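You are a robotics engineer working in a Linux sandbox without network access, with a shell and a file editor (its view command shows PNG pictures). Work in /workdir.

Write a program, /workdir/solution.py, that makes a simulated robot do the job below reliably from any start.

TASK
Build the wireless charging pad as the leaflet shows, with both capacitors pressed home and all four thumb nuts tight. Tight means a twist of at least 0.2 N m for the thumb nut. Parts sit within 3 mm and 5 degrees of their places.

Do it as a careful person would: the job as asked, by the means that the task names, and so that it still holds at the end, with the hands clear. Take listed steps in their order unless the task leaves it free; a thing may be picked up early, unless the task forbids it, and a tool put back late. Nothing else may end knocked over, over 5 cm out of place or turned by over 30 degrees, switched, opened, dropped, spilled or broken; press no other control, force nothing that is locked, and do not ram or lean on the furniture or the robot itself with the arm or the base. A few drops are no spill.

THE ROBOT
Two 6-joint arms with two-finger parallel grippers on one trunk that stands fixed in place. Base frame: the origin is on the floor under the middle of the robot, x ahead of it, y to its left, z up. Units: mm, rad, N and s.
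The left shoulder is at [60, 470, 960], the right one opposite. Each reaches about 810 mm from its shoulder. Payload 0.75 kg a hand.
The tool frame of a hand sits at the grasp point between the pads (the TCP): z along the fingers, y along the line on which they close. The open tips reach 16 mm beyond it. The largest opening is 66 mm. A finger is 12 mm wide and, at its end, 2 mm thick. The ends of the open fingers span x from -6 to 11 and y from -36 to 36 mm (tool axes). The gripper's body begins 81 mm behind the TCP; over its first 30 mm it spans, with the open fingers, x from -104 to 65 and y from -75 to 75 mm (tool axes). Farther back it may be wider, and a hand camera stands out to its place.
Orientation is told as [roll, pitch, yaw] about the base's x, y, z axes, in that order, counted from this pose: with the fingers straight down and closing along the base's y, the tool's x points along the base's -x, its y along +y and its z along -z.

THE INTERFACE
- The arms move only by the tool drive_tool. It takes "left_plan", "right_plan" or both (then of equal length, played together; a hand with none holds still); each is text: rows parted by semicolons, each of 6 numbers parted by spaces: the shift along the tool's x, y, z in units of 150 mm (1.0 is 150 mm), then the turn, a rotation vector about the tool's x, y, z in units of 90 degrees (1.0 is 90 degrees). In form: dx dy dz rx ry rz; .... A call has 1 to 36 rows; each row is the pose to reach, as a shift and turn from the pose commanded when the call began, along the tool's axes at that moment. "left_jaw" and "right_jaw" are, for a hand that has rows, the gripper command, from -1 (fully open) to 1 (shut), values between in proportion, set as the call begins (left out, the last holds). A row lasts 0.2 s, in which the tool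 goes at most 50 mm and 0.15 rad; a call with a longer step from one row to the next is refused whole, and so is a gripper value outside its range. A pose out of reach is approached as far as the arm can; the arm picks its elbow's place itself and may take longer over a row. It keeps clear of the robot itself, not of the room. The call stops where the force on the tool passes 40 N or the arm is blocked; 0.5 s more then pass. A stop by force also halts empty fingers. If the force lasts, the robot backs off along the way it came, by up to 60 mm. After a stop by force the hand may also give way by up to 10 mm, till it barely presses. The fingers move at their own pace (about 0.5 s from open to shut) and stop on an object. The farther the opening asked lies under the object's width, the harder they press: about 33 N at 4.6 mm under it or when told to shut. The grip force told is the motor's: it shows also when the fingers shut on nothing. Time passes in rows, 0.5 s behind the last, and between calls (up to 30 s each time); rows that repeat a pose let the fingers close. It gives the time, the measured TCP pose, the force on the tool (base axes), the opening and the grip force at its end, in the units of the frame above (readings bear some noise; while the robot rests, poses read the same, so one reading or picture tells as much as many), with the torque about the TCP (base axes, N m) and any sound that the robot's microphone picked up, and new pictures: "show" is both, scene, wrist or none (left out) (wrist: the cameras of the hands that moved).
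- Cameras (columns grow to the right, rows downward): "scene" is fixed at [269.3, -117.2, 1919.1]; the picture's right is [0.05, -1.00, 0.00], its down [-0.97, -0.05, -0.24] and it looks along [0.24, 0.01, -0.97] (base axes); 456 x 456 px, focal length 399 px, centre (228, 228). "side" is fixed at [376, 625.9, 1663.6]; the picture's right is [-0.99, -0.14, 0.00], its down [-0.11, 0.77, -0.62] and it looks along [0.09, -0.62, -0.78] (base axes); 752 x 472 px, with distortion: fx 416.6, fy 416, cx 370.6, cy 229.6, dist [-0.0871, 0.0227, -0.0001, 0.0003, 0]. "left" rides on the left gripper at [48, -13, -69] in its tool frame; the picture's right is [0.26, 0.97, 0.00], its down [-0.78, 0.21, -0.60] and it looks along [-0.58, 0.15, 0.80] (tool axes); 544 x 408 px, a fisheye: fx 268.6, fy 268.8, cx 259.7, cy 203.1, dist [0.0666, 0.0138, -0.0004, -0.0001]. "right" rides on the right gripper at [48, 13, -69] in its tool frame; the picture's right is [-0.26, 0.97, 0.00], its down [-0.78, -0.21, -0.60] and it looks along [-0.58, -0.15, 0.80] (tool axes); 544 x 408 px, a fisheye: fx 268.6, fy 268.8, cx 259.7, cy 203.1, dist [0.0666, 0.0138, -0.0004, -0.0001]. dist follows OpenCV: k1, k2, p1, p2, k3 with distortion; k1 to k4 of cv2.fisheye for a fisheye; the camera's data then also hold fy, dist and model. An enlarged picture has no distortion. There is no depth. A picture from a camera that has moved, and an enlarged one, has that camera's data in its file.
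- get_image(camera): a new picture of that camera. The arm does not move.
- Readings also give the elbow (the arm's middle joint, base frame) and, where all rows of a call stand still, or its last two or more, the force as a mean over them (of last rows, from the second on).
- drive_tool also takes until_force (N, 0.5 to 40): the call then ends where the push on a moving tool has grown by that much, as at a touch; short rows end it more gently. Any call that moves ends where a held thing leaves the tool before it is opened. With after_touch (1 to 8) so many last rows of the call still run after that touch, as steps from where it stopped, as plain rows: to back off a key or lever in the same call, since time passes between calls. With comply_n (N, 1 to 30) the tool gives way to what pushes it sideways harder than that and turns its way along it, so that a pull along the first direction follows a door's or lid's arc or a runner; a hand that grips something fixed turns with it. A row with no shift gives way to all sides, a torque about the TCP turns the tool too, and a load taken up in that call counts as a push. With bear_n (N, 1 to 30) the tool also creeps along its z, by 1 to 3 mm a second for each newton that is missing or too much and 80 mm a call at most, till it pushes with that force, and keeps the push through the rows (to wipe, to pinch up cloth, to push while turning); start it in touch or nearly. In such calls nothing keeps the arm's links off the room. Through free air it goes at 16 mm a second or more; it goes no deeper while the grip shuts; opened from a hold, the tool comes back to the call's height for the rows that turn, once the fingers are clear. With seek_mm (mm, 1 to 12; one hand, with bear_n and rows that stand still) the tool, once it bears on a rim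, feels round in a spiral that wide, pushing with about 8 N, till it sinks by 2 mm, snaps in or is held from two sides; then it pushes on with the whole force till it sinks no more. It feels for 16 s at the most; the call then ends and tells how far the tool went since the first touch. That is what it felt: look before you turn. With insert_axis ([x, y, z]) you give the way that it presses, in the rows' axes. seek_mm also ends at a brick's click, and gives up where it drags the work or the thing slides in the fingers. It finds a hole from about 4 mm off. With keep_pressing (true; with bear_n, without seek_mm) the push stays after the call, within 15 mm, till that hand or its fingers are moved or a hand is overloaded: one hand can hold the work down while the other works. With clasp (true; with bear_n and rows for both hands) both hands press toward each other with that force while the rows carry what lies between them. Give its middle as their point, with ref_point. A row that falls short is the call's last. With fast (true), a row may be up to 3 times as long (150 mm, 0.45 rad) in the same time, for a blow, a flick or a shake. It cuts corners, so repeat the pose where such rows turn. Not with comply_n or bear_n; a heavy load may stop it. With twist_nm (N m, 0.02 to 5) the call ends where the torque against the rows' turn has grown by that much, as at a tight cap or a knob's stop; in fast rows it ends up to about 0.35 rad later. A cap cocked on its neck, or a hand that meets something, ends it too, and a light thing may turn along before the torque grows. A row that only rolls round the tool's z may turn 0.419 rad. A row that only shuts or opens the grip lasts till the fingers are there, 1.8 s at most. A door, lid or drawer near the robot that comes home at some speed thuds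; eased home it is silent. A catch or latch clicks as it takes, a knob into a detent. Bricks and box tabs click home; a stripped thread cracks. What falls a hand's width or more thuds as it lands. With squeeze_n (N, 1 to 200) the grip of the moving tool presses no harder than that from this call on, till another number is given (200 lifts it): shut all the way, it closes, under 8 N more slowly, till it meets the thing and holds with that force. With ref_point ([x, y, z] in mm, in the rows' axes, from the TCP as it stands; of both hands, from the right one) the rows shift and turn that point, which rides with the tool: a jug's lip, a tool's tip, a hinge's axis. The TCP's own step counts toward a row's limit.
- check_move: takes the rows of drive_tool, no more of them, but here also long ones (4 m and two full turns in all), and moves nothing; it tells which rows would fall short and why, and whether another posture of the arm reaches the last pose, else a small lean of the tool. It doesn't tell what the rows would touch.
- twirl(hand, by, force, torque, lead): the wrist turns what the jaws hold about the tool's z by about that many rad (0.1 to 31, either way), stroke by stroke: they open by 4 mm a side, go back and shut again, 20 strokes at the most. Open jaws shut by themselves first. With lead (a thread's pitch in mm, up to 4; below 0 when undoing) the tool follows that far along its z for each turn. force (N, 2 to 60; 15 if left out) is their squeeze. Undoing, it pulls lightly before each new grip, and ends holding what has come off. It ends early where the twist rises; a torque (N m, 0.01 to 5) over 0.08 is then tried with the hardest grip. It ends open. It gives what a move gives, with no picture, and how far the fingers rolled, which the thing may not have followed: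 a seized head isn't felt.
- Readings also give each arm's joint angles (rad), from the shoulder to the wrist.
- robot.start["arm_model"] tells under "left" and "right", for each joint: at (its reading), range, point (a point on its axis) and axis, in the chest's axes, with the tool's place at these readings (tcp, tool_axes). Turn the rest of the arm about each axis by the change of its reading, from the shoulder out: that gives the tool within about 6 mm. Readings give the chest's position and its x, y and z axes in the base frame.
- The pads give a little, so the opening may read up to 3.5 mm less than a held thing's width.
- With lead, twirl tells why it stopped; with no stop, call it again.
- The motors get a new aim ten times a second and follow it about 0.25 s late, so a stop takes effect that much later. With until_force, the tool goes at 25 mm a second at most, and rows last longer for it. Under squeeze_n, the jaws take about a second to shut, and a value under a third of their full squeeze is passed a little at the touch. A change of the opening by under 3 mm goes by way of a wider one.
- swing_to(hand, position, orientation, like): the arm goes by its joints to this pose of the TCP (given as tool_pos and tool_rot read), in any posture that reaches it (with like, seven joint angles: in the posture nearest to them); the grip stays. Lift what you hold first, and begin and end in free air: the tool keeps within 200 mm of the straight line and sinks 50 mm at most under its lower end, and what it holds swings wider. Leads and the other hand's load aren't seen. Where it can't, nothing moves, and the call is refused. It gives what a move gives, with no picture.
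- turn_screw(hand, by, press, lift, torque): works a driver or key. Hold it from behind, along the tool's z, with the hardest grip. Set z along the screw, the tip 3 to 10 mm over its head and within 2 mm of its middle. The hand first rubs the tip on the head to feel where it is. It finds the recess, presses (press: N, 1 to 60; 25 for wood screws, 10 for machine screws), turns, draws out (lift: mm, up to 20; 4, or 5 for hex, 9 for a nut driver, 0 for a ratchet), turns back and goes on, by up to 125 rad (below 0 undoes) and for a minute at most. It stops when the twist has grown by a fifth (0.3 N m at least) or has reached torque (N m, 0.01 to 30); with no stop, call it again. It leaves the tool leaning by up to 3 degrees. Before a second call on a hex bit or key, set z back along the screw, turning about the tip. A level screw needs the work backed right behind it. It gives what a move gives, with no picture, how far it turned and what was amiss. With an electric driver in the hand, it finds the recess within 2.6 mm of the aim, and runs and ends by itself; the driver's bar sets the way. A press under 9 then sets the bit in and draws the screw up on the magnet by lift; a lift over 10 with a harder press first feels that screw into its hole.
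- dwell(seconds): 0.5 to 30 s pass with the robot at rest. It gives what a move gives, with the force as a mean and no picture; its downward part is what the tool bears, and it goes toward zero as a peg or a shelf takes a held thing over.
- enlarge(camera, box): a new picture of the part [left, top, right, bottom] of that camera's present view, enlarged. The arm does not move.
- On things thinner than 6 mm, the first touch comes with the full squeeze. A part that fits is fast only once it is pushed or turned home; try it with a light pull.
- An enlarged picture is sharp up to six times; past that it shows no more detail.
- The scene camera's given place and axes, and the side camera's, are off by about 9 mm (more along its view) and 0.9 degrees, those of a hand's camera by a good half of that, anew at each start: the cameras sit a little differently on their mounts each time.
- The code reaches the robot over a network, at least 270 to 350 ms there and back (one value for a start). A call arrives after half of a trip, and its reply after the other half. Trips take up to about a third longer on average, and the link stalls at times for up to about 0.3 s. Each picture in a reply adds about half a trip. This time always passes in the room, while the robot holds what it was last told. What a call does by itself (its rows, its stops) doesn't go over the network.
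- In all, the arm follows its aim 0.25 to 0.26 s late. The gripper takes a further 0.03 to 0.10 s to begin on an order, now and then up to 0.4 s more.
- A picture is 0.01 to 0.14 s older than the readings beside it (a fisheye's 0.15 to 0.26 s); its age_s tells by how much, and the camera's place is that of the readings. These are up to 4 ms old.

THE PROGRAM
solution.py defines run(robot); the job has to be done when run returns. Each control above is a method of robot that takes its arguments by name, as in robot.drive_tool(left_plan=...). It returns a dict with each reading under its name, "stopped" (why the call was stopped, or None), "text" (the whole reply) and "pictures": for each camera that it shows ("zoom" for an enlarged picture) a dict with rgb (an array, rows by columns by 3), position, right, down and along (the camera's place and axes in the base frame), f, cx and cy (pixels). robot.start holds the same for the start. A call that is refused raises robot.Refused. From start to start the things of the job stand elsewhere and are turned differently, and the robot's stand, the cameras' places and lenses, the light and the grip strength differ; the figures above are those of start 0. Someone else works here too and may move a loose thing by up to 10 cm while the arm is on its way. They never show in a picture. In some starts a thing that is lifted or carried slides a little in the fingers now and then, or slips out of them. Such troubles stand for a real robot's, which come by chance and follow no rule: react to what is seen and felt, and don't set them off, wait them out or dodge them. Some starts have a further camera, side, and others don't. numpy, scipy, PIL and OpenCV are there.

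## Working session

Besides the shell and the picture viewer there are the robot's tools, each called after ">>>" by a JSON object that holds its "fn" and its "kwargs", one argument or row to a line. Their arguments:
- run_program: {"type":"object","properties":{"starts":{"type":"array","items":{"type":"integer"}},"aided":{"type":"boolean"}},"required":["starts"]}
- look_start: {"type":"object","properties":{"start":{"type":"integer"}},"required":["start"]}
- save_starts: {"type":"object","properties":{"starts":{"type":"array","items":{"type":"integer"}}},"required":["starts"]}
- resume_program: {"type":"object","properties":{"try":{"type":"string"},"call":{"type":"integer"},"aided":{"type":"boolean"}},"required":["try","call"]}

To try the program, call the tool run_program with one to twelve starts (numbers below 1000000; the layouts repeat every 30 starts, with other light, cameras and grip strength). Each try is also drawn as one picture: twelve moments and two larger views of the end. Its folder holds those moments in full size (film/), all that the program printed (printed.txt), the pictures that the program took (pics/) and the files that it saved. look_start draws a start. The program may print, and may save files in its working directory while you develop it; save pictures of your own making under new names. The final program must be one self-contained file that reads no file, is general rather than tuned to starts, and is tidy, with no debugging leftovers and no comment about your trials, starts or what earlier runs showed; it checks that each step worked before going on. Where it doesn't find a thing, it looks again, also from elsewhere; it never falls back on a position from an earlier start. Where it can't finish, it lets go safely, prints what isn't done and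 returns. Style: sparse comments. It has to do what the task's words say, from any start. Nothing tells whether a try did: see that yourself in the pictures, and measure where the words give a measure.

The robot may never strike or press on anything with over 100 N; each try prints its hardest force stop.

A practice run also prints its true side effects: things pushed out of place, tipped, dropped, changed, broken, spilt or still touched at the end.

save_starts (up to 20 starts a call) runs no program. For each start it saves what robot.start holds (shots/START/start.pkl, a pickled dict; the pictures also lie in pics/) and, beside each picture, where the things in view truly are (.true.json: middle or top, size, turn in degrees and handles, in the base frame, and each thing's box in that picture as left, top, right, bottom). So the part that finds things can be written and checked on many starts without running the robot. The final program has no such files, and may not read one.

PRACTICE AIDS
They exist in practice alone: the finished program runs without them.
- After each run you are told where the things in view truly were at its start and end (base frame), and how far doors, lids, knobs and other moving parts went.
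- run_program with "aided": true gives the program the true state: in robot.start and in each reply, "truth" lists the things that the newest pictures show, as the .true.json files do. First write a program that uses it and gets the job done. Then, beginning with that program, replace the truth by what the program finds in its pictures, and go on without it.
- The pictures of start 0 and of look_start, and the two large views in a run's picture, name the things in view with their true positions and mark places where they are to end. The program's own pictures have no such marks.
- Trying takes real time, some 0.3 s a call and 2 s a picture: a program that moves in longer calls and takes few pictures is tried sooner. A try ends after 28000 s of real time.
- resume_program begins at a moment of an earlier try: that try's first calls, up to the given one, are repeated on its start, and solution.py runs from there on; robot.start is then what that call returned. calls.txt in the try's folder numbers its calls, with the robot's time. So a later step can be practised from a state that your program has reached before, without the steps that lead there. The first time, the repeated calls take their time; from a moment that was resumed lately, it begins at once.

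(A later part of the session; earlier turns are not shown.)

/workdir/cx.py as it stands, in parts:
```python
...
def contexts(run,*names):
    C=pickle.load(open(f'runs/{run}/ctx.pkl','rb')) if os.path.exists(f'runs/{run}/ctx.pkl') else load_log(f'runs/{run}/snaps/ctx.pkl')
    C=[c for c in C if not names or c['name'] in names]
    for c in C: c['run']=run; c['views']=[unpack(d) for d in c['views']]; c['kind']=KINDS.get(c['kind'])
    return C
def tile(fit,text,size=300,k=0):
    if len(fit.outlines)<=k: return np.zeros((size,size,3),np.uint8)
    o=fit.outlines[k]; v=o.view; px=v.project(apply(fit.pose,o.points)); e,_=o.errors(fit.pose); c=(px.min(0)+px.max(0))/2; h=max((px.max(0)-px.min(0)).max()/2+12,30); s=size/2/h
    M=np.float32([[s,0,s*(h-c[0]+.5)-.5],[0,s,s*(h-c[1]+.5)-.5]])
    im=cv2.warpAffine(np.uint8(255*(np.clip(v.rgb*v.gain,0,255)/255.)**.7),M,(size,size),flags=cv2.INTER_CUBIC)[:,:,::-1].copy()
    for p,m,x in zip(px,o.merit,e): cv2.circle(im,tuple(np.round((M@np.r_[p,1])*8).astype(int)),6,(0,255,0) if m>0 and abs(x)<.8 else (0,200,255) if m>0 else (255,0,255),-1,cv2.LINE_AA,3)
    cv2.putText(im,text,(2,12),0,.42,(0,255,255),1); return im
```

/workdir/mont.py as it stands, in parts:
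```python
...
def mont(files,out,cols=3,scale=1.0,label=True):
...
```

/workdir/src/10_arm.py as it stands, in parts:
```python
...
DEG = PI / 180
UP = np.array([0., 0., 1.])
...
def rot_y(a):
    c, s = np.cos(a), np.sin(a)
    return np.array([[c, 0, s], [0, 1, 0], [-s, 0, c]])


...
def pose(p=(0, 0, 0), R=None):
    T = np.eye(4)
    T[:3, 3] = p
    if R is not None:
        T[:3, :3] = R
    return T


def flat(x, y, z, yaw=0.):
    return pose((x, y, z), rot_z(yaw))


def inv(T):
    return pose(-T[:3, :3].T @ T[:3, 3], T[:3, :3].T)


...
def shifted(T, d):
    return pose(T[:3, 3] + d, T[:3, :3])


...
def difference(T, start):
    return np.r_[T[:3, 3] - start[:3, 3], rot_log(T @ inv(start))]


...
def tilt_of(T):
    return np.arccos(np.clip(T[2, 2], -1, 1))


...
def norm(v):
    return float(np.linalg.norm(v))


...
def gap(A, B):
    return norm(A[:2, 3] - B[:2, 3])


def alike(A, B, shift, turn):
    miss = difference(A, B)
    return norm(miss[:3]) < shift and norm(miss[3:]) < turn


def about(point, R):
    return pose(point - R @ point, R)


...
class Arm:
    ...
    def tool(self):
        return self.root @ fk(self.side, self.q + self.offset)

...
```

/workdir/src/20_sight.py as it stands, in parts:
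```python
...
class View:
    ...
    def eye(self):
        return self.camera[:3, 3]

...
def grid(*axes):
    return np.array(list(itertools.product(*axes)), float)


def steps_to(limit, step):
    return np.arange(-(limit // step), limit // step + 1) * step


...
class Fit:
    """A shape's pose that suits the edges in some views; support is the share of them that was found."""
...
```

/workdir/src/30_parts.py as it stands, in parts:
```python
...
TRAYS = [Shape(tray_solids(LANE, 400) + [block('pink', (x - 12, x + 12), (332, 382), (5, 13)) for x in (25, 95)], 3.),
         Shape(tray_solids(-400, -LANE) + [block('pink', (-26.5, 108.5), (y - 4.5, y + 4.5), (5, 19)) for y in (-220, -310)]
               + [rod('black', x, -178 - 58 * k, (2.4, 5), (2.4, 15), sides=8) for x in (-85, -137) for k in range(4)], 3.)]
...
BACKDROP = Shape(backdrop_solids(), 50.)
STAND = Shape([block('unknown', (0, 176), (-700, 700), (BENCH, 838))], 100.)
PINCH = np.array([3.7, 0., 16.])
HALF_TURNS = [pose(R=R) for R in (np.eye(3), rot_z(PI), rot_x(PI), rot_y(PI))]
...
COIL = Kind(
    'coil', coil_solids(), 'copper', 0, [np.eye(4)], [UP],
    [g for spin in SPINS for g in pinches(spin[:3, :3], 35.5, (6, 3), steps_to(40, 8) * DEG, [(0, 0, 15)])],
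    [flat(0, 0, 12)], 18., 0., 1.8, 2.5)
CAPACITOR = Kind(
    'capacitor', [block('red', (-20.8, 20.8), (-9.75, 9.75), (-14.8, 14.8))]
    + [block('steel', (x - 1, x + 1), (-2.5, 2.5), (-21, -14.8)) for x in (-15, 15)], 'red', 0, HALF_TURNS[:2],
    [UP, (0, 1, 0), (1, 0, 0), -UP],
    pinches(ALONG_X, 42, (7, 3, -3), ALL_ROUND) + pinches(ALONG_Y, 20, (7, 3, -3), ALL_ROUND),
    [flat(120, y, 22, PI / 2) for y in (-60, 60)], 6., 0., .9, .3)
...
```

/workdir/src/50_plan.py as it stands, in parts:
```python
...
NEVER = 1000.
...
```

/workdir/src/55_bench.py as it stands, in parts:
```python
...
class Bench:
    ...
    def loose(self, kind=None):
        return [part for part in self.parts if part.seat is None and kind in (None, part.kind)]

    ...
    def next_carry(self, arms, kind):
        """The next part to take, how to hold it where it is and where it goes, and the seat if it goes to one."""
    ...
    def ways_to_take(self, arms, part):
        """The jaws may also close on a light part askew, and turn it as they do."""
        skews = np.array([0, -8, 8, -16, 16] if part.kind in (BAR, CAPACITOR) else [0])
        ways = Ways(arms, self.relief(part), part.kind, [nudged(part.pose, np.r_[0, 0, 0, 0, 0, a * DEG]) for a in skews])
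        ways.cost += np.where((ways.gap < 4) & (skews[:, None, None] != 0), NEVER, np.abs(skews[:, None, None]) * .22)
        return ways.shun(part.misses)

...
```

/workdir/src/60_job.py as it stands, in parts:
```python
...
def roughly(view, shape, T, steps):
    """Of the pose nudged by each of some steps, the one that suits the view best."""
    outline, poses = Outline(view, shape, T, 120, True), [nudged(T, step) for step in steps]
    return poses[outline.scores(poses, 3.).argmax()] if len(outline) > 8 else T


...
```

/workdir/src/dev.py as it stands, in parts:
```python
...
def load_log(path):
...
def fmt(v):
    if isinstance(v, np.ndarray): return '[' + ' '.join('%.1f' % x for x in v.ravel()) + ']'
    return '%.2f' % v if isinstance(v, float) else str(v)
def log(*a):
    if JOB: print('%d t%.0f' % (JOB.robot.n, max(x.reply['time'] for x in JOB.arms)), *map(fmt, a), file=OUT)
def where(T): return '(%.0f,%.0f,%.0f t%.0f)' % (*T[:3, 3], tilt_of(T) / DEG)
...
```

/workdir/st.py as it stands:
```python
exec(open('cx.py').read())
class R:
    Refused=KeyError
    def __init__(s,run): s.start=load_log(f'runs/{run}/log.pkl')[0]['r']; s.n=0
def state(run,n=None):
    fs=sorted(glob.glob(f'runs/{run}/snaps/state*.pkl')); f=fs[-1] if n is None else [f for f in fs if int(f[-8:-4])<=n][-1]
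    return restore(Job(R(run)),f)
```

```bash
cd /workdir && export OMP_NUM_THREADS=1 && cat > c4.py <<'E'
exec(open('cx.py').read())
tiles=[]
for s in (5,6,9,13,15,19,22,26):
    run='023_start%d'%s
    L={e['n']:e for e in load_log(f'runs/{run}/log.pkl')}
    for c in contexts(run,'held'):
        if c['kind'] is not CAPACITOR or c['n']>175: continue
        tr=[t for t in L[c['n']]['r'].get('truth',[]) if 'apac' in t['name']]
        tr=min(tr,key=lambda t:norm(np.array(t['centre'])-c['pose'][:3,3])) if tr else None
        v=c['views'][0]; tool=c['tool']; guess=c['guess']
        axes=np.kron(np.eye(2), tool[:3,:3]); prior=np.linalg.inv(axes @ np.diag([1.2, .3, 1.2, .008, .05, .008]) ** 2 @ axes.T)
        v2=copy.copy(v); v2.others=[(sh,T) for sh,T in v.others if sh not in (BACKDROP,STAND)]
        f=Fit([v2],CAPACITOR.shape,guess,prior,4.,doubtful=True)
        sd=np.sqrt(tool[:3,1]@np.linalg.inv(f.weight)[3:,3:]@tool[:3,1])/DEG
        d=lambda T: difference(inv(tool)@T,inv(tool)@guess)*K
        print(s,c['n'],'true t',tr and tr['tilt'],'guess %.1f old %.1f (%.2f) new %.1f (%.2f) sd %.1f'%(tilt_of(guess)/DEG,tilt_of(c['pose'])/DEG,c['support'],tilt_of(f.pose)/DEG,f.support,sd),fmt(d(c['pose'])[[0,2,4]]),fmt(d(f.pose)[[0,2,4]]),'lean %.0f'%(np.arccos(-tool[2,2])/DEG))
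E
python3 c4.py
```

```text
5 75 true t 27 guess 32.9 old 54.5 (0.41) new 33.7 (0.25) sd 0.5 [6.0 2.0 26.4] [0.0 0.5 1.1] lean 45
5 78 true t 36 guess 0.2 old 0.4 (0.34) new 0.4 (0.36) sd 0.5 [0.2 0.2 0.5] [0.2 0.2 0.5] lean 11
5 88 true t 90 guess 0.2 old 25.1 (0.55) new 0.5 (0.27) sd 1.9 [1.3 8.1 24.9] [0.4 -0.3 -0.6] lean 23
5 90 true t 115 guess 0.3 old 0.6 (0.59) new 0.7 (0.63) sd 0.3 [0.3 -0.3 -0.7] [0.3 -0.3 -0.7] lean 2
5 103 true t 90 guess 90.1 old 88.7 (0.79) new 88.7 (0.81) sd 0.3 [-0.7 0.5 1.3] [-0.7 0.5 1.3] lean 0
5 105 true t 87 guess 88.6 old 83.1 (0.94) new 83.2 (0.94) sd 0.2 [0.1 3.1 5.5] [0.1 3.1 5.5] lean 0
5 115 true t 90 guess 90.1 old 93.0 (0.54) new 93.1 (0.56) sd 0.3 [0.1 -0.8 2.9] [0.1 -0.8 3.1] lean 45
5 117 true t 3 guess 0.3 old 8.8 (0.82) new 0.5 (0.66) sd 0.3 [-0.9 -1.5 -8.9] [-0.2 0.3 -0.6] lean 48
5 118 true t 5 guess 0.4 old 1.2 (0.79) new 1.2 (0.69) sd 0.3 [-0.0 -0.0 -0.8] [-0.0 -0.0 -0.8] lean 39
5 135 true t 90 guess 90.0 old 89.9 (0.87) new 89.8 (0.87) sd 0.2 [0.0 -0.1 0.1] [0.0 -0.1 0.1] lean 0
5 137 true t 90 guess 90.0 old 89.2 (0.89) new 89.2 (0.88) sd 0.2 [-0.2 -0.0 0.8] [-0.2 -0.1 0.8] lean 0
5 147 true t 90 guess 89.8 old 88.4 (0.86) new 88.3 (0.86) sd 0.2 [-0.1 0.2 -1.3] [-0.1 0.1 -1.5] lean 45
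5 149 true t 0 guess 1.3 old 3.9 (0.83) new 2.1 (0.80) sd 0.2 [0.2 -0.9 -2.5] [-0.1 0.4 -0.7] lean 45
5 150 true t 3 guess 1.3 old 1.2 (0.80) new 0.5 (0.82) sd 0.2 [0.1 -0.1 0.1] [-0.0 0.8 1.7] lean 43
6 98 true t 90 guess 89.6 old 91.8 (0.75) new 91.8 (0.77) sd 0.3 [-0.9 1.2 -2.2] [-0.9 1.2 -2.2] lean 1
6 100 true t 90 guess 91.7 old 91.7 (0.85) new 91.7 (0.85) sd 0.2 [0.2 -0.4 -0.0] [0.2 -0.3 -0.0] lean 1
6 110 true t 90 guess 90.0 old 87.6 (0.72) new 93.2 (0.57) sd 0.3 [-1.8 -0.2 -2.4] [-0.6 0.2 3.2] lean 45
6 112 true t 2 guess 0.1 old 1.8 (0.79) new 0.6 (0.79) sd 0.2 [-0.0 -0.1 -1.7] [-0.2 0.5 -0.5] lean 43
6 113 true t 2 guess 0.6 old 3.4 (0.79) new 1.2 (0.81) sd 0.2 [0.2 -0.9 -3.0] [-0.2 0.4 -0.6] lean 43
6 114 true t 2 guess 0.3 old 2.4 (0.81) new 0.8 (0.80) sd 0.2 [0.1 -0.4 -2.3] [-0.2 0.4 -0.6] lean 43
6 115 true t 5 guess 0.2 old 0.2 (0.81) new 1.7 (0.79) sd 0.2 [0.1 -0.1 0.0] [-0.0 0.6 1.8] lean 40
6 116 true t 4 guess 0.5 old 1.2 (0.83) new 1.3 (0.77) sd 0.3 [0.0 -0.2 -0.7] [-0.3 1.0 1.7] lean 41
6 131 true t 0 guess 0.2 old 1.6 (0.85) new 1.5 (0.84) sd 0.2 [0.3 -0.4 -1.8] [0.3 -0.3 -1.7] lean 7
6 133 true t 0 guess 1.6 old 1.6 (0.82) new 1.9 (0.84) sd 0.2 [-0.1 0.2 -0.1] [-0.0 0.1 -0.3] lean 7
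6 143 true t 0 guess 0.1 old 0.1 (0.87) new 0.1 (0.86) sd 1.7 [0.5 -1.2 -0.1] [0.5 -1.2 -0.1] lean 30
6 146 true t 1 guess 0.4 old 0.2 (0.84) new 0.3 (0.87) sd 1.6 [-0.3 -0.0 -0.5] [-0.3 -0.0 -0.7] lean 30
6 147 true t 1 guess 0.3 old 0.2 (0.86) new 0.3 (0.87) sd 1.6 [-0.2 -0.1 -0.3] [-0.2 -0.1 -0.5] lean 30
6 148 true t 1 guess 0.4 old 0.4 (0.87) new 0.4 (0.88) sd 1.7 [-0.2 -0.0 -0.3] [-0.2 -0.0 -0.4] lean 30
9 73 true t 0 guess 0.1 old 0.7 (0.86) new 0.6 (0.85) sd 0.2 [-0.5 0.6 0.4] [-0.5 0.6 0.4] lean 0
9 75 true t 1 guess 0.3 old 2.4 (0.72) new 2.5 (0.74) sd 0.3 [0.4 2.6 2.2] [0.4 2.7 2.3] lean 1
9 85 true t 0 guess 0.3 old 1.3 (0.83) new 1.4 (0.82) sd 0.2 [0.1 -0.7 0.8] [0.1 -0.7 0.9] lean 15
9 87 true t 1 guess 0.8 old 0.7 (0.86) new 0.9 (0.88) sd 0.2 [0.3 -0.5 -0.7] [0.3 -0.6 -0.5] lean 15
9 88 true t 1 guess 1.0 old 0.9 (0.79) new 0.9 (0.82) sd 0.2 [0.5 -0.5 -0.2] [0.6 -0.5 -0.2] lean 15
9 105 true t 90 guess 89.9 old 88.9 (0.68) new 89.6 (0.66) sd 0.2 [-0.4 -0.8 -0.9] [0.0 -0.4 -0.3] lean 38
9 107 true t 90 guess 88.8 old 89.6 (0.85) new 89.6 (0.85) sd 0.2 [0.1 0.4 0.7] [0.1 0.4 0.7] lean 38
9 117 true t 90 guess 90.0 old 87.7 (0.83) new 91.5 (0.50) sd 0.5 [-1.6 0.1 -2.4] [-0.6 0.2 1.5] lean 45
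9 119 true t 5 guess 0.1 old 3.2 (0.79) new 1.1 (0.43) sd 1.0 [-4.0 2.5 -3.2] [-0.3 0.4 -1.0] lean 43
9 120 true t 7 guess 0.8 old 0.7 (0.78) new 1.3 (0.65) sd 0.5 [-0.1 0.3 0.4] [-0.4 1.1 1.5] lean 40
9 121 true t 8 guess 0.3 old 0.2 (0.79) new 2.2 (0.68) sd 0.5 [-0.1 0.2 0.2] [-0.5 1.6 2.3] lean 40
9 122 true t 8 guess 0.4 old 1.2 (0.75) new 0.9 (0.60) sd 0.5 [-0.2 -0.1 -1.1] [-0.3 0.2 -0.8] lean 39
13 85 true t 3 guess 2.4 old 2.8 (0.86) new 2.8 (0.86) sd 1.8 [0.1 -0.7 -1.1] [0.1 -0.7 -1.1] lean 30
13 87 true t 1 guess 1.2 old 1.5 (0.81) new 1.5 (0.81) sd 1.7 [-0.1 0.1 -0.3] [-0.1 0.1 -0.4] lean 30
13 88 true t 1 guess 0.9 old 5.2 (0.78) new 1.5 (0.53) sd 1.9 [-2.6 3.8 -4.3] [-0.2 0.5 -0.7] lean 30
13 89 true t 3 guess 0.8 old 0.8 (0.84) new 0.6 (0.83) sd 2.0 [0.2 0.4 1.5] [0.1 0.4 1.4] lean 35
13 90 true t 3 guess 1.0 old 0.4 (0.83) new 0.4 (0.82) sd 2.0 [0.2 0.3 1.4] [0.2 0.3 1.3] lean 34
13 105 true t 74 guess 76.0 old 76.3 (0.78) new 76.2 (0.77) sd 0.2 [0.1 -0.6 0.3] [0.1 -0.6 0.2] lean 37
13 107 true t 88 guess 90.2 old 90.2 (0.76) new 90.2 (0.76) sd 0.2 [0.1 -0.0 -0.0] [0.1 -0.0 0.0] lean 23
13 117 true t 90 guess 90.4 old 89.1 (0.79) new 91.1 (0.73) sd 0.2 [0.1 -0.1 1.3] [0.2 -0.1 -0.7] lean 15
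13 119 true t 90 guess 89.2 old 88.4 (0.91) new 88.4 (0.91) sd 0.2 [0.2 0.0 0.8] [0.2 0.0 0.8] lean 15
13 129 true t 90 guess 89.9 old 88.8 (0.86) new 88.9 (0.86) sd 0.2 [0.6 0.3 -1.1] [0.6 0.3 -1.0] lean 45
13 131 true t 3 guess 1.0 old 0.9 (0.79) new 0.5 (0.42) sd 0.5 [3.7 2.9 0.1] [0.6 -0.1 1.4] lean 45
13 132 true t 3 guess 1.4 old 1.4 (0.79) new 0.8 (0.69) sd 0.3 [0.0 0.0 -0.0] [-0.0 0.1 0.6] lean 45
13 133 true t 3 guess 1.5 old 1.5 (0.78) new 0.6 (0.80) sd 0.3 [0.0 -0.0 0.0] [-0.1 1.1 2.0] lean 45
15 74 true t 0 guess 0.2 old 1.0 (0.73) new 0.2 (0.75) sd 0.2 [-0.2 0.1 -1.1] [-0.6 0.6 0.0] lean 1
15 76 true t 0 guess 0.8 old 0.2 (0.81) new 0.3 (0.81) sd 0.2 [-0.0 0.1 0.9] [-0.0 0.1 1.0] lean 1
15 77 true t 0 guess 1.0 old 0.3 (0.83) new 0.3 (0.83) sd 0.2 [0.1 -0.0 1.1] [0.1 -0.1 1.1] lean 1
15 92 true t 90 guess 89.9 old 88.7 (0.72) new 89.1 (0.72) sd 0.3 [-1.2 0.2 -1.3] [-1.0 0.0 -0.8] lean 0
15 94 true t 91 guess 88.9 old 88.9 (0.74) new 88.9 (0.71) sd 0.3 [0.0 0.0 0.0] [-0.0 0.1 -0.0] lean 0
15 103 true t 90 guess 89.8 old 89.7 (0.56) new 90.0 (0.56) sd 0.4 [-0.8 -0.2 -0.2] [-0.7 -0.2 0.2] lean 45
15 105 true t 0 guess 0.6 old 1.5 (0.77) new 1.0 (0.84) sd 0.3 [-0.6 -0.8 -0.9] [-0.7 -0.5 -0.4] lean 46
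15 106 true t 1 guess 0.5 old 0.5 (0.86) new 0.2 (0.88) sd 0.2 [-0.1 0.6 0.7] [-0.1 0.5 0.4] lean 45
19 120 true t 0 guess 0.2 old 0.6 (0.78) new 0.5 (0.80) sd 0.2 [-0.0 0.2 0.0] [-0.0 0.2 0.0] lean 15
19 122 true t 0 guess 0.2 old 1.1 (0.85) new 1.2 (0.86) sd 0.2 [0.0 -0.8 0.9] [0.0 -0.7 1.0] lean 15
19 123 true t 1 guess 0.4 old 0.3 (0.84) new 0.3 (0.84) sd 0.2 [0.1 0.2 0.6] [0.1 0.1 0.5] lean 17
19 124 true t 1 guess 0.2 old 0.5 (0.83) new 0.5 (0.83) sd 0.2 [0.1 0.2 0.6] [0.1 0.1 0.5] lean 16
19 137 true t 90 guess 89.7 old 90.5 (0.83) new 90.5 (0.83) sd 0.1 [-0.2 -0.3 -0.8] [-0.2 -0.3 -0.8] lean 45
19 139 true t 180 guess 1.0 old 1.1 (0.77) new 1.1 (0.78) sd 0.2 [-0.5 0.5 -0.1] [-0.5 0.5 -0.1] lean 45
19 151 true t 180 guess 0.9 old 0.4 (0.82) new 1.1 (0.41) sd 0.5 [-2.2 6.9 0.8] [0.0 -0.2 -0.1] lean 23
19 153 true t 179 guess 0.2 old 0.3 (0.86) new 0.7 (0.78) sd 0.3 [0.2 -0.5 0.2] [0.1 -0.2 0.7] lean 23
19 154 true t 179 guess 0.3 old 0.9 (0.83) new 1.0 (0.83) sd 0.3 [0.1 0.0 1.1] [0.0 0.0 1.2] lean 24
19 155 true t 179 guess 0.2 old 1.0 (0.83) new 1.0 (0.82) sd 0.3 [0.1 -0.1 1.1] [0.1 -0.1 1.1] lean 23
19 164 true t 179 guess 0.4 old 1.0 (0.78) new 1.1 (0.80) sd 0.3 [-0.1 0.1 0.7] [-0.2 0.1 0.7] lean 23
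22 65 true t 90 guess 89.7 old 88.9 (0.70) new 88.7 (0.75) sd 0.2 [0.2 -0.9 -0.8] [0.2 -0.9 -0.9] lean 38
22 67 true t 90 guess 88.7 old 89.3 (0.81) new 89.3 (0.80) sd 0.2 [-0.5 0.2 0.5] [-0.5 0.2 0.5] lean 38
22 76 true t 90 guess 90.1 old 88.9 (0.78) new 88.9 (0.81) sd 0.3 [-0.7 -0.3 -1.1] [-0.7 -0.3 -1.1] lean 45
22 78 true t 1 guess 1.1 old 5.1 (0.86) new 0.5 (0.84) sd 0.3 [0.2 -0.8 -4.0] [0.3 -0.7 1.5] lean 45
22 79 true t 3 guess 1.3 old 2.0 (0.84) new 1.6 (0.71) sd 0.3 [-0.1 -0.1 -0.8] [-0.1 0.1 -0.3] lean 41
22 80 true t 3 guess 1.2 old 2.4 (0.79) new 1.3 (0.68) sd 0.3 [-0.1 -0.2 -1.2] [-0.3 0.4 -0.1] lean 41
22 96 true t 90 guess 89.9 old 90.8 (0.79) new 90.8 (0.79) sd 0.2 [-0.7 -0.5 -0.9] [-0.7 -0.5 -0.9] lean 45
22 98 true t 2 guess 0.7 old 0.7 (0.84) new 0.7 (0.84) sd 0.2 [0.0 -0.2 0.1] [-0.0 -0.1 0.1] lean 45
22 109 true t 0 guess 0.4 old 0.5 (0.86) new 0.5 (0.85) sd 1.5 [0.8 -0.8 0.1] [0.8 -0.7 0.1] lean 30
22 112 true t 0 guess 0.3 old 0.1 (0.84) new 0.2 (0.86) sd 1.9 [-0.0 -0.1 -0.3] [-0.1 -0.1 -0.5] lean 30
22 113 true t 0 guess 0.3 old 0.4 (0.82) new 0.5 (0.82) sd 2.0 [0.1 -0.2 -0.0] [0.1 -0.1 0.0] lean 30
26 86 true t 0 guess 0.4 old 1.3 (0.83) new 1.4 (0.83) sd 0.9 [-0.9 0.5 1.1] [-0.9 0.5 1.2] lean 30
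26 89 true t 1 guess 1.3 old 1.2 (0.78) new 1.3 (0.78) sd 0.9 [-0.1 -0.1 -0.0] [-0.1 -0.1 0.0] lean 30
26 90 true t 0 guess 1.4 old 0.8 (0.77) new 1.1 (0.77) sd 0.9 [-0.2 -0.2 -0.6] [-0.1 -0.1 -0.3] lean 30
26 91 true t 0 guess 1.4 old 1.3 (0.75) new 1.1 (0.77) sd 0.9 [-0.1 -0.1 -0.1] [-0.1 -0.1 -0.3] lean 30
26 92 true t 0 guess 1.4 old 0.6 (0.77) new 0.7 (0.76) sd 0.9 [-0.2 -0.2 -0.8] [-0.2 -0.2 -0.7] lean 30
26 93 true t 1 guess 1.2 old 0.7 (0.76) new 0.7 (0.77) sd 0.9 [-0.1 -0.2 -0.5] [-0.1 -0.2 -0.5] lean 30
```

```bash
cd /workdir && export OMP_NUM_THREADS=1 && cat > c5.py <<'E'
exec(open('cx.py').read())
tiles=[]
for s,ns in ((5,(115,117)),(6,(110,112)),(9,(117,119)),(13,(129,131)),(15,(103,105)),(22,(76,78))):
    run='023_start%d'%s
    for c in contexts(run,'held'):
        if c['n'] not in ns: continue
        v=c['views'][0]; tool=c['tool']; guess=c['guess']
        axes=np.kron(np.eye(2), tool[:3,:3]); prior=np.linalg.inv(axes @ np.diag([1.2, .3, 1.2, .008, .05, .008]) ** 2 @ axes.T)
        v2=copy.copy(v); v2.others=[(sh,T) for sh,T in v.others if sh not in (BACKDROP,STAND)]
        f=Fit([v2],CAPACITOR.shape,c['pose'],prior,4.,doubtful=True)
        d=lambda T: difference(inv(tool)@T,inv(tool)@guess)*K
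        tiles.append(tile(f,'%d:%d %.2f %s'%(s,c['n'],f.support,fmt(d(f.pose)[[0,2,4]])),380))
mont(tiles,'v/a.png',4)
E
python3 c5.py
```

```text
(no output)
```

View /workdir/v/a.png

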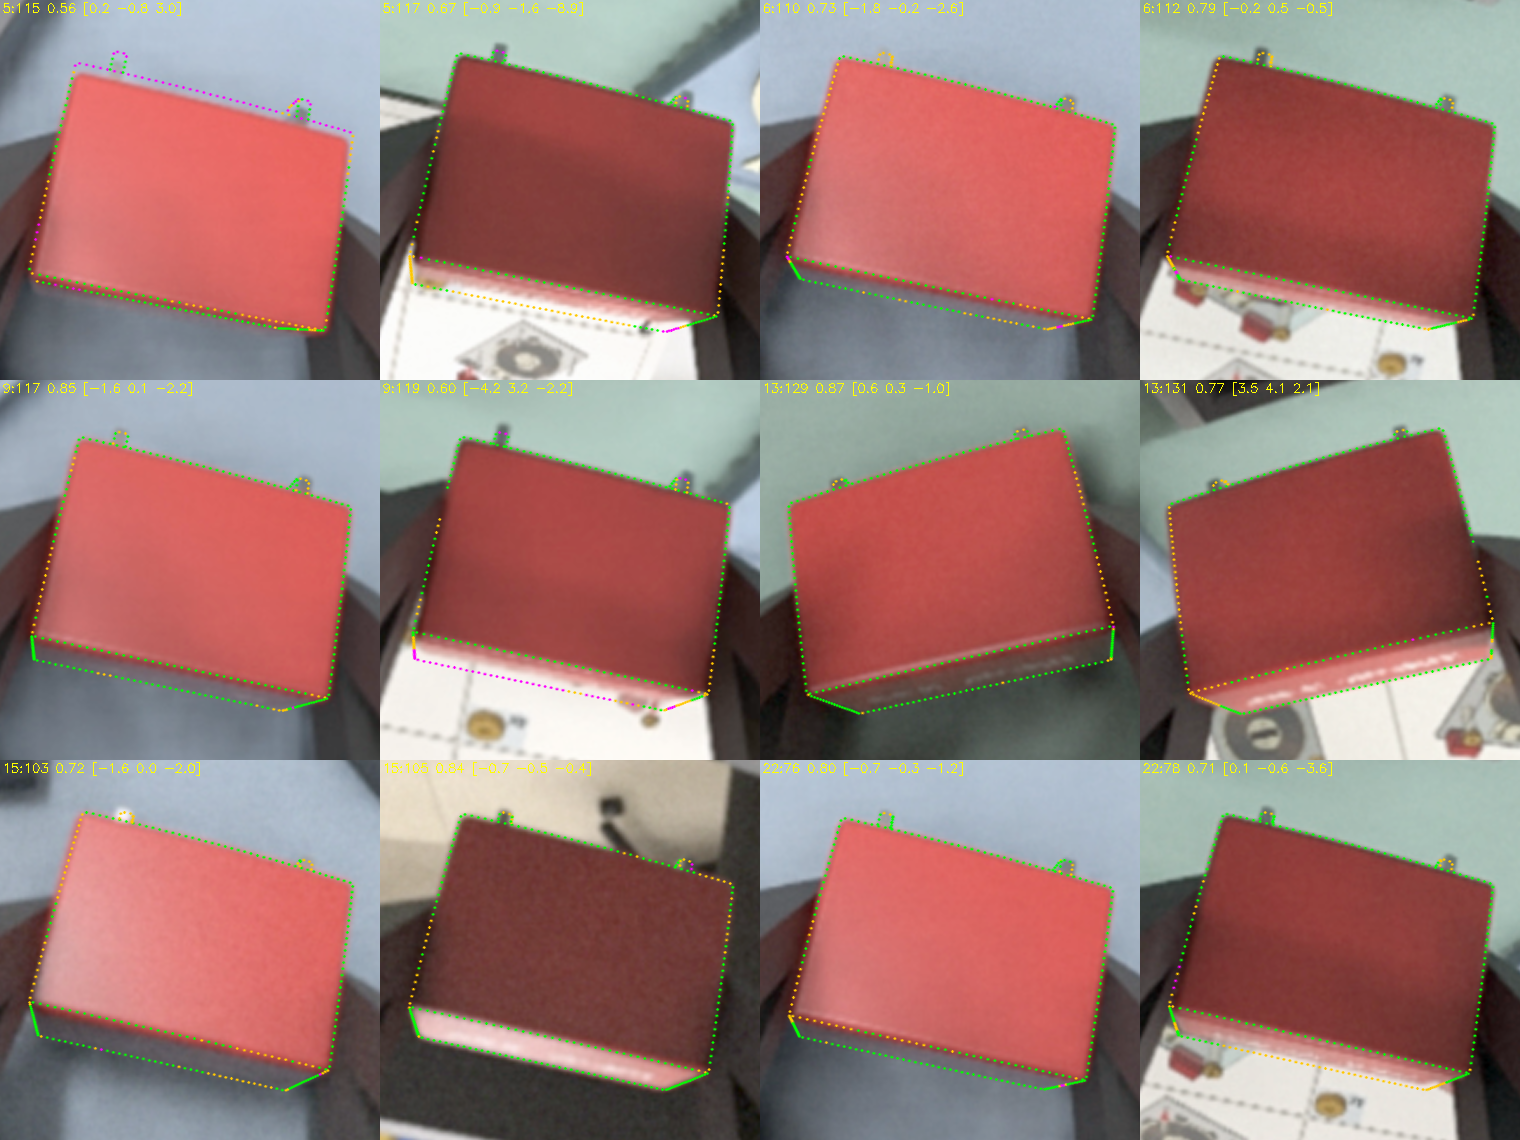

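```bash
cd /workdir && export OMP_NUM_THREADS=1 && cat > c6.py <<'E'
exec(open('cx.py').read())
import time
def search(view,kind,tool,guess):
    seen=inv(tool)@guess
    axes, spin = np.kron(np.eye(2), tool[:3, :3]), np.r_[0, 0, 0, guess[:3, 2]] * .06 * (kind.round or kind is COIL)
    prior = np.linalg.inv(axes @ np.diag([1.2, .3, 1.2, .008, .05, .008]) ** 2 @ axes.T + np.outer(spin, spin))
    fit=Fit([view],kind.shape,guess,prior,4.,doubtful=True); first=fit
    if fit.support<.72:
        for angles in ([0],[-3,-6],[3,6],range(-24,-8,3),range(9,25,3)):
            slips = [difference(tool @ shifted(about(PINCH - 4 * UP, rot_y(a * DEG)), (x, 0, z)) @ seen, guess) for x, z, a in grid(steps_to(7.5, 1.5), steps_to(7.5, 1.5), angles)]
            other = Fit([view], kind.shape, roughly(view, kind.shape, guess, slips), prior, 5., doubtful=True)
            fit = other if other.support > max(fit.support+.03, first.support + .1) else fit
    return first,fit
for run in sys.argv[1:]:
    for c in contexts(run,'held'):
        v=c['views'][0]; tool=c['tool']; guess=c['guess']
        v2=copy.copy(v); v2.others=[(sh,T) for sh,T in v.others if sh not in (BACKDROP,STAND)]
        t=time.time(); a,b=search(v2,c['kind'],tool,guess); t=time.time()-t
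        d=lambda T: difference(inv(tool)@T,inv(tool)@guess)*K
        if b.support<.6 or not alike(b.pose,c['pose'],.8,.025): print(run[-7:],c['n'],c['kind'].name[:5],'old %.2f'%c['support'],fmt(d(c['pose'])[[0,2,4]]),'first %.2f new %.2f'%(a.support,b.support),fmt(d(b.pose)[[0,2,4]]),'%.1fs'%t)
E
python3 c6.py 023_start{5,6,9,13,15,22,0,2,7,16} 021_start{3,4,10} 2>&1 | awk '!($1=="_start5" && $2>175)' | head -90
cat > c7.py <<'E'
exec(open('st.py').read())
job=state('023_start26',101); b=job.bench
p=b.loose(CAPACITOR)[0]
for T in (p.pose,p.pose@HALF_TURNS[2]):
    p.pose=T; w=b.ways_to_take(job.arms,p); print(where(T),T[:3,2].round(2),w.cost.min(),(w.cost<NEVER).sum())
    print(b.next_carry(job.arms,CAPACITOR)[1] is not None)
for q in b.loose(): print(q.kind.name,where(q.pose)) if gap(q.pose,p.pose)<150 else 0
print([where(b.fixtures[TRAYS[0]]@flat(x,357,0)) for x in (25,95)])
E
python3 c7.py
```

```text
_start5 75 capac old 0.41 [6.0 2.0 26.4] first 0.25 new 0.41 [6.0 2.0 26.1] 0.2s
_start5 78 capac old 0.34 [0.2 0.2 0.5] first 0.36 new 0.36 [0.2 0.2 0.5] 0.2s
_start5 88 capac old 0.55 [1.3 8.1 24.9] first 0.27 new 0.57 [1.3 8.0 24.7] 0.2s
_start5 115 capac old 0.54 [0.1 -0.8 2.9] first 0.56 new 0.76 [-0.9 -1.7 0.4] 0.2s
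_start5 117 capac old 0.82 [-0.9 -1.5 -8.9] first 0.66 new 0.86 [-0.9 -1.1 -2.2] 0.2s
_start5 118 capac old 0.79 [-0.0 -0.0 -0.8] first 0.69 new 0.81 [-0.1 1.2 8.4] 0.2s
_start5 149 capac old 0.83 [0.2 -0.9 -2.5] first 0.80 new 0.80 [-0.1 0.4 -0.7] 0.0s
_start5 150 capac old 0.80 [0.1 -0.1 0.1] first 0.82 new 0.82 [-0.0 0.8 1.7] 0.0s
_start6 48 space old 0.73 [-0.8 -0.8 1.5] first 0.70 new 0.81 [-0.6 -2.2 -0.4] 0.2s
_start6 110 capac old 0.72 [-1.8 -0.2 -2.4] first 0.57 new 0.84 [-1.6 -0.7 0.9] 0.2s
_start6 113 capac old 0.79 [0.2 -0.9 -3.0] first 0.81 new 0.81 [-0.2 0.4 -0.6] 0.0s
_start6 114 capac old 0.81 [0.1 -0.4 -2.3] first 0.80 new 0.80 [-0.2 0.4 -0.6] 0.0s
_start6 115 capac old 0.81 [0.1 -0.1 0.0] first 0.79 new 0.79 [-0.0 0.6 1.8] 0.0s
_start6 116 capac old 0.83 [0.0 -0.2 -0.7] first 0.77 new 0.77 [-0.3 1.0 1.7] 0.0s
_start9 105 capac old 0.68 [-0.4 -0.8 -0.9] first 0.66 new 0.81 [-0.1 -0.7 1.7] 0.2s
_start9 119 capac old 0.79 [-4.0 2.5 -3.2] first 0.43 new 0.85 [-4.0 3.6 6.2] 0.2s
_start9 120 capac old 0.78 [-0.1 0.3 0.4] first 0.65 new 0.86 [-0.1 1.4 9.9] 0.2s
_start9 121 capac old 0.79 [-0.1 0.2 0.2] first 0.68 new 0.83 [-0.0 1.3 9.6] 0.2s
_start9 122 capac old 0.75 [-0.2 -0.1 -1.1] first 0.60 new 0.84 [-0.3 1.6 9.5] 0.2s
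start13 88 capac old 0.78 [-2.6 3.8 -4.3] first 0.53 new 0.80 [-1.9 4.8 0.3] 0.2s
start13 117 capac old 0.79 [0.1 -0.1 1.3] first 0.73 new 0.73 [0.2 -0.1 -0.7] 0.0s
start13 131 capac old 0.79 [3.7 2.9 0.1] first 0.42 new 0.90 [3.6 3.2 5.4] 0.2s
start13 132 capac old 0.79 [0.0 0.0 -0.0] first 0.69 new 0.88 [-0.1 0.6 5.5] 0.2s
start13 133 capac old 0.78 [0.0 -0.0 0.0] first 0.80 new 0.80 [-0.1 1.1 2.0] 0.0s
start15 103 capac old 0.56 [-0.8 -0.2 -0.2] first 0.56 new 0.72 [-1.6 -0.0 -1.2] 0.2s
start22 78 capac old 0.86 [0.2 -0.8 -4.0] first 0.84 new 0.84 [0.3 -0.7 1.5] 0.0s
_start0 216 cover old 0.61 [0.2 -0.1 0.1] first 0.60 new 0.71 [-1.8 1.8 -3.1] 0.3s
_start0 222 cover old 0.56 [0.2 -0.1 0.6] first 0.57 new 0.57 [0.2 -0.1 0.6] 0.3s
_start7 159 cover old 0.56 [-0.1 -0.1 -0.3] first 0.58 new 0.58 [-0.2 -0.1 -0.3] 0.3s
_start7 169 cover old 0.60 [0.0 0.0 0.6] first 0.61 new 0.61 [-0.3 1.1 0.4] 0.3s
start16 147 space old 0.85 [-0.2 0.6 -0.6] first 0.82 new 0.82 [0.1 -0.2 -2.5] 0.0s
start16 150 space old 0.80 [-0.0 -0.1 -2.4] first 0.85 new 0.85 [-0.5 1.3 1.1] 0.0s
start16 154 space old 0.76 [0.1 -0.3 -2.6] first 0.76 new 0.76 [-0.2 0.7 -0.1] 0.0s
_start3 198 coil old 0.55 [0.0 -0.3 0.2] first 0.54 new 0.54 [0.1 -0.3 0.2] 0.5s
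_start3 200 coil old 0.55 [-0.2 -0.0 0.2] first 0.58 new 0.58 [-0.2 0.0 0.3] 0.5s
_start3 201 coil old 0.53 [0.0 -0.1 0.0] first 0.56 new 0.56 [0.0 -0.1 0.0] 0.5s
_start3 202 coil old 0.53 [-0.0 -0.0 -0.1] first 0.55 new 0.55 [0.0 -0.0 -0.1] 0.5s
_start3 203 coil old 0.54 [-0.0 -0.0 -0.0] first 0.54 new 0.54 [0.0 0.0 -0.0] 0.5s
_start3 208 coil old 0.57 [0.2 0.1 0.4] first 0.59 new 0.59 [0.2 0.1 0.4] 0.5s
_start3 217 capac old 0.70 [0.3 -0.7 -0.4] first 0.65 new 0.77 [0.0 -0.4 4.5] 0.2s
_start3 219 capac old 0.88 [0.2 -0.1 0.1] first 0.69 new 0.81 [-0.2 0.6 6.0] 0.2s
_start3 220 capac old 0.82 [0.1 0.1 0.7] first 0.80 new 0.80 [-0.2 1.0 2.0] 0.0s
_start3 221 capac old 0.84 [0.0 -0.1 -0.1] first 0.81 new 0.81 [-0.3 0.9 1.4] 0.0s
_start3 223 capac old 0.87 [-0.2 0.0 -0.5] first 0.68 new 0.82 [-0.6 0.6 5.3] 0.2s
_start3 224 capac old 0.83 [0.1 0.0 0.5] first 0.80 new 0.80 [-0.2 1.0 1.9] 0.0s
_start3 225 capac old 0.82 [-0.0 0.0 0.1] first 0.80 new 0.80 [-0.3 1.0 1.5] 0.0s
_start3 226 capac old 0.80 [0.2 -0.1 0.4] first 0.79 new 0.79 [-0.1 0.7 1.5] 0.0s
_start3 228 capac old 0.87 [-0.3 -0.1 -1.0] first 0.75 new 0.75 [-0.9 1.4 0.8] 0.0s
_start3 229 capac old 0.83 [0.1 0.1 0.6] first 0.82 new 0.82 [-0.2 1.1 2.0] 0.0s
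_start3 231 capac old 0.87 [-0.1 -0.1 -0.5] first 0.77 new 0.77 [-0.5 0.8 0.7] 0.0s
_start3 232 capac old 0.83 [0.0 0.1 0.2] first 0.80 new 0.80 [-0.3 1.1 1.9] 0.0s
_start3 234 capac old 0.88 [-0.0 -0.1 -0.1] first 0.69 new 0.82 [-0.4 0.5 5.6] 0.2s
_start3 235 capac old 0.79 [0.2 0.1 0.8] first 0.78 new 0.78 [-0.1 0.9 1.9] 0.0s
_start3 237 capac old 0.87 [-0.2 -0.2 -0.5] first 0.79 new 0.79 [-0.7 1.2 1.3] 0.0s
_start3 238 capac old 0.84 [0.0 -0.0 0.0] first 0.80 new 0.80 [-0.3 1.1 1.9] 0.0s
_start3 240 capac old 0.88 [-0.1 0.1 0.0] first 0.69 new 0.85 [-0.4 0.7 5.8] 0.2s
_start3 243 capac old 0.87 [-0.3 -0.1 -1.1] first 0.79 new 0.79 [-0.8 1.3 0.7] 0.0s
_start3 244 capac old 0.82 [0.1 -0.0 0.2] first 0.79 new 0.79 [-0.2 1.0 1.9] 0.0s
_start3 246 capac old 0.88 [-0.1 0.1 -0.2] first 0.70 new 0.83 [-0.5 0.6 5.5] 0.2s
_start3 247 capac old 0.82 [0.2 -0.0 0.4] first 0.81 new 0.81 [-0.2 1.0 1.9] 0.0s
_start3 249 capac old 0.85 [-0.2 -0.0 -0.5] first 0.76 new 0.76 [-0.5 0.8 0.8] 0.0s
_start3 250 capac old 0.84 [0.2 -0.1 0.5] first 0.80 new 0.80 [-0.2 1.0 2.0] 0.0s
_start3 371 capac old 0.84 [-2.3 -2.5 -7.6] first 0.31 new 0.90 [-0.8 -1.5 0.2] 0.2s
_start4 115 ferri old 0.79 [-0.7 0.9 -0.4] first 0.71 new 0.71 [-0.1 0.2 0.1] 0.2s
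_start4 127 ferri old 0.66 [0.4 -0.9 1.9] first 0.76 new 0.76 [0.6 -0.7 -0.4] 0.0s
_start4 303 ferri old 0.75 [0.7 -1.0 1.3] first 0.74 new 0.74 [0.4 -0.2 -1.0] 0.0s
_start4 325 ferri old 0.73 [-0.1 0.3 -0.2] first 0.70 new 0.82 [0.5 0.0 -2.5] 0.2s
_start4 367 ferri old 0.73 [0.2 -0.6 1.2] first 0.76 new 0.76 [-0.1 -0.0 -0.5] 0.0s
start10 100 ferri old 0.81 [0.0 0.2 1.9] first 0.77 new 0.77 [0.1 -0.1 0.3] 0.0s
start10 406 capac old 0.55 [-0.6 2.1 1.8] first 0.59 new 0.59 [-0.9 1.8 0.5] 0.2s
start10 522 capac old 0.86 [0.3 -1.2 -1.4] first 0.80 new 0.80 [-0.0 -0.1 0.2] 0.0s
start10 523 capac old 0.86 [0.0 0.0 -0.2] first 0.83 new 0.83 [-0.2 1.0 1.5] 0.0s
start10 524 capac old 0.88 [0.0 0.1 0.3] first 0.87 new 0.87 [0.0 0.8 1.8] 0.0s
start10 525 capac old 0.82 [-0.1 -0.1 -0.5] first 0.83 new 0.83 [0.1 0.5 1.6] 0.0s
start10 526 capac old 0.88 [0.0 0.1 0.3] first 0.87 new 0.87 [-0.1 1.0 1.8] 0.0s
start10 528 capac old 0.88 [-0.0 -0.0 -0.2] first 0.86 new 0.86 [-0.2 1.0 1.4] 0.0s
start10 529 capac old 0.84 [-0.2 0.3 0.3] first 0.85 new 0.85 [0.1 0.7 2.1] 0.0s
start10 530 capac old 0.84 [0.0 -0.3 -0.3] first 0.82 new 0.82 [0.2 0.3 1.7] 0.0s
start10 533 capac old 0.88 [-0.2 -0.3 -1.5] first 0.87 new 0.87 [-0.4 0.6 -0.0] 0.0s
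start10 535 capac old 0.90 [0.0 -0.4 -0.7] first 0.84 new 0.84 [-0.0 0.4 1.0] 0.0s
start10 537 capac old 0.90 [0.1 -0.1 0.2] first 0.86 new 0.86 [-0.1 0.8 1.7] 0.0s
start10 539 capac old 0.83 [-0.1 -0.3 -0.9] first 0.83 new 0.83 [0.1 0.2 0.9] 0.0s
start10 541 capac old 0.90 [-0.0 -0.1 -0.3] first 0.87 new 0.87 [-0.2 0.8 1.0] 0.0s
start10 543 capac old 0.91 [0.1 -0.4 -0.4] first 0.84 new 0.84 [-0.1 0.6 1.1] 0.0s
start10 547 capac old 0.90 [0.2 -0.6 -0.8] first 0.85 new 0.85 [-0.0 0.3 0.6] 0.0s
start10 555 capac old 0.89 [0.0 -0.2 -0.6] first 0.86 new 0.86 [-0.2 0.6 0.7] 0.0s
start10 559 capac old 0.90 [0.2 -0.5 -0.5] first 0.83 new 0.83 [0.0 0.4 0.9] 0.0s
start10 560 capac old 0.90 [-0.1 -0.0 -0.2] first 0.85 new 0.85 [-0.2 0.8 1.5] 0.0s
(668,438,759 t96) [-0.81  0.58 -0.1 ] 0.5725549996156144 105
False
(668,438,759 t84) [ 0.81 -0.58  0.1 ] 0.5725549996156133 105
False
coil (622,309,745 t0)
capacitor (668,438,759 t84)
ferrite bar (770,528,746 t0)
ferrite bar (603,553,746 t0)
ferrite bar (551,423,751 t0)
['(631,445,740 t0)', '(701,444,740 t0)']
```

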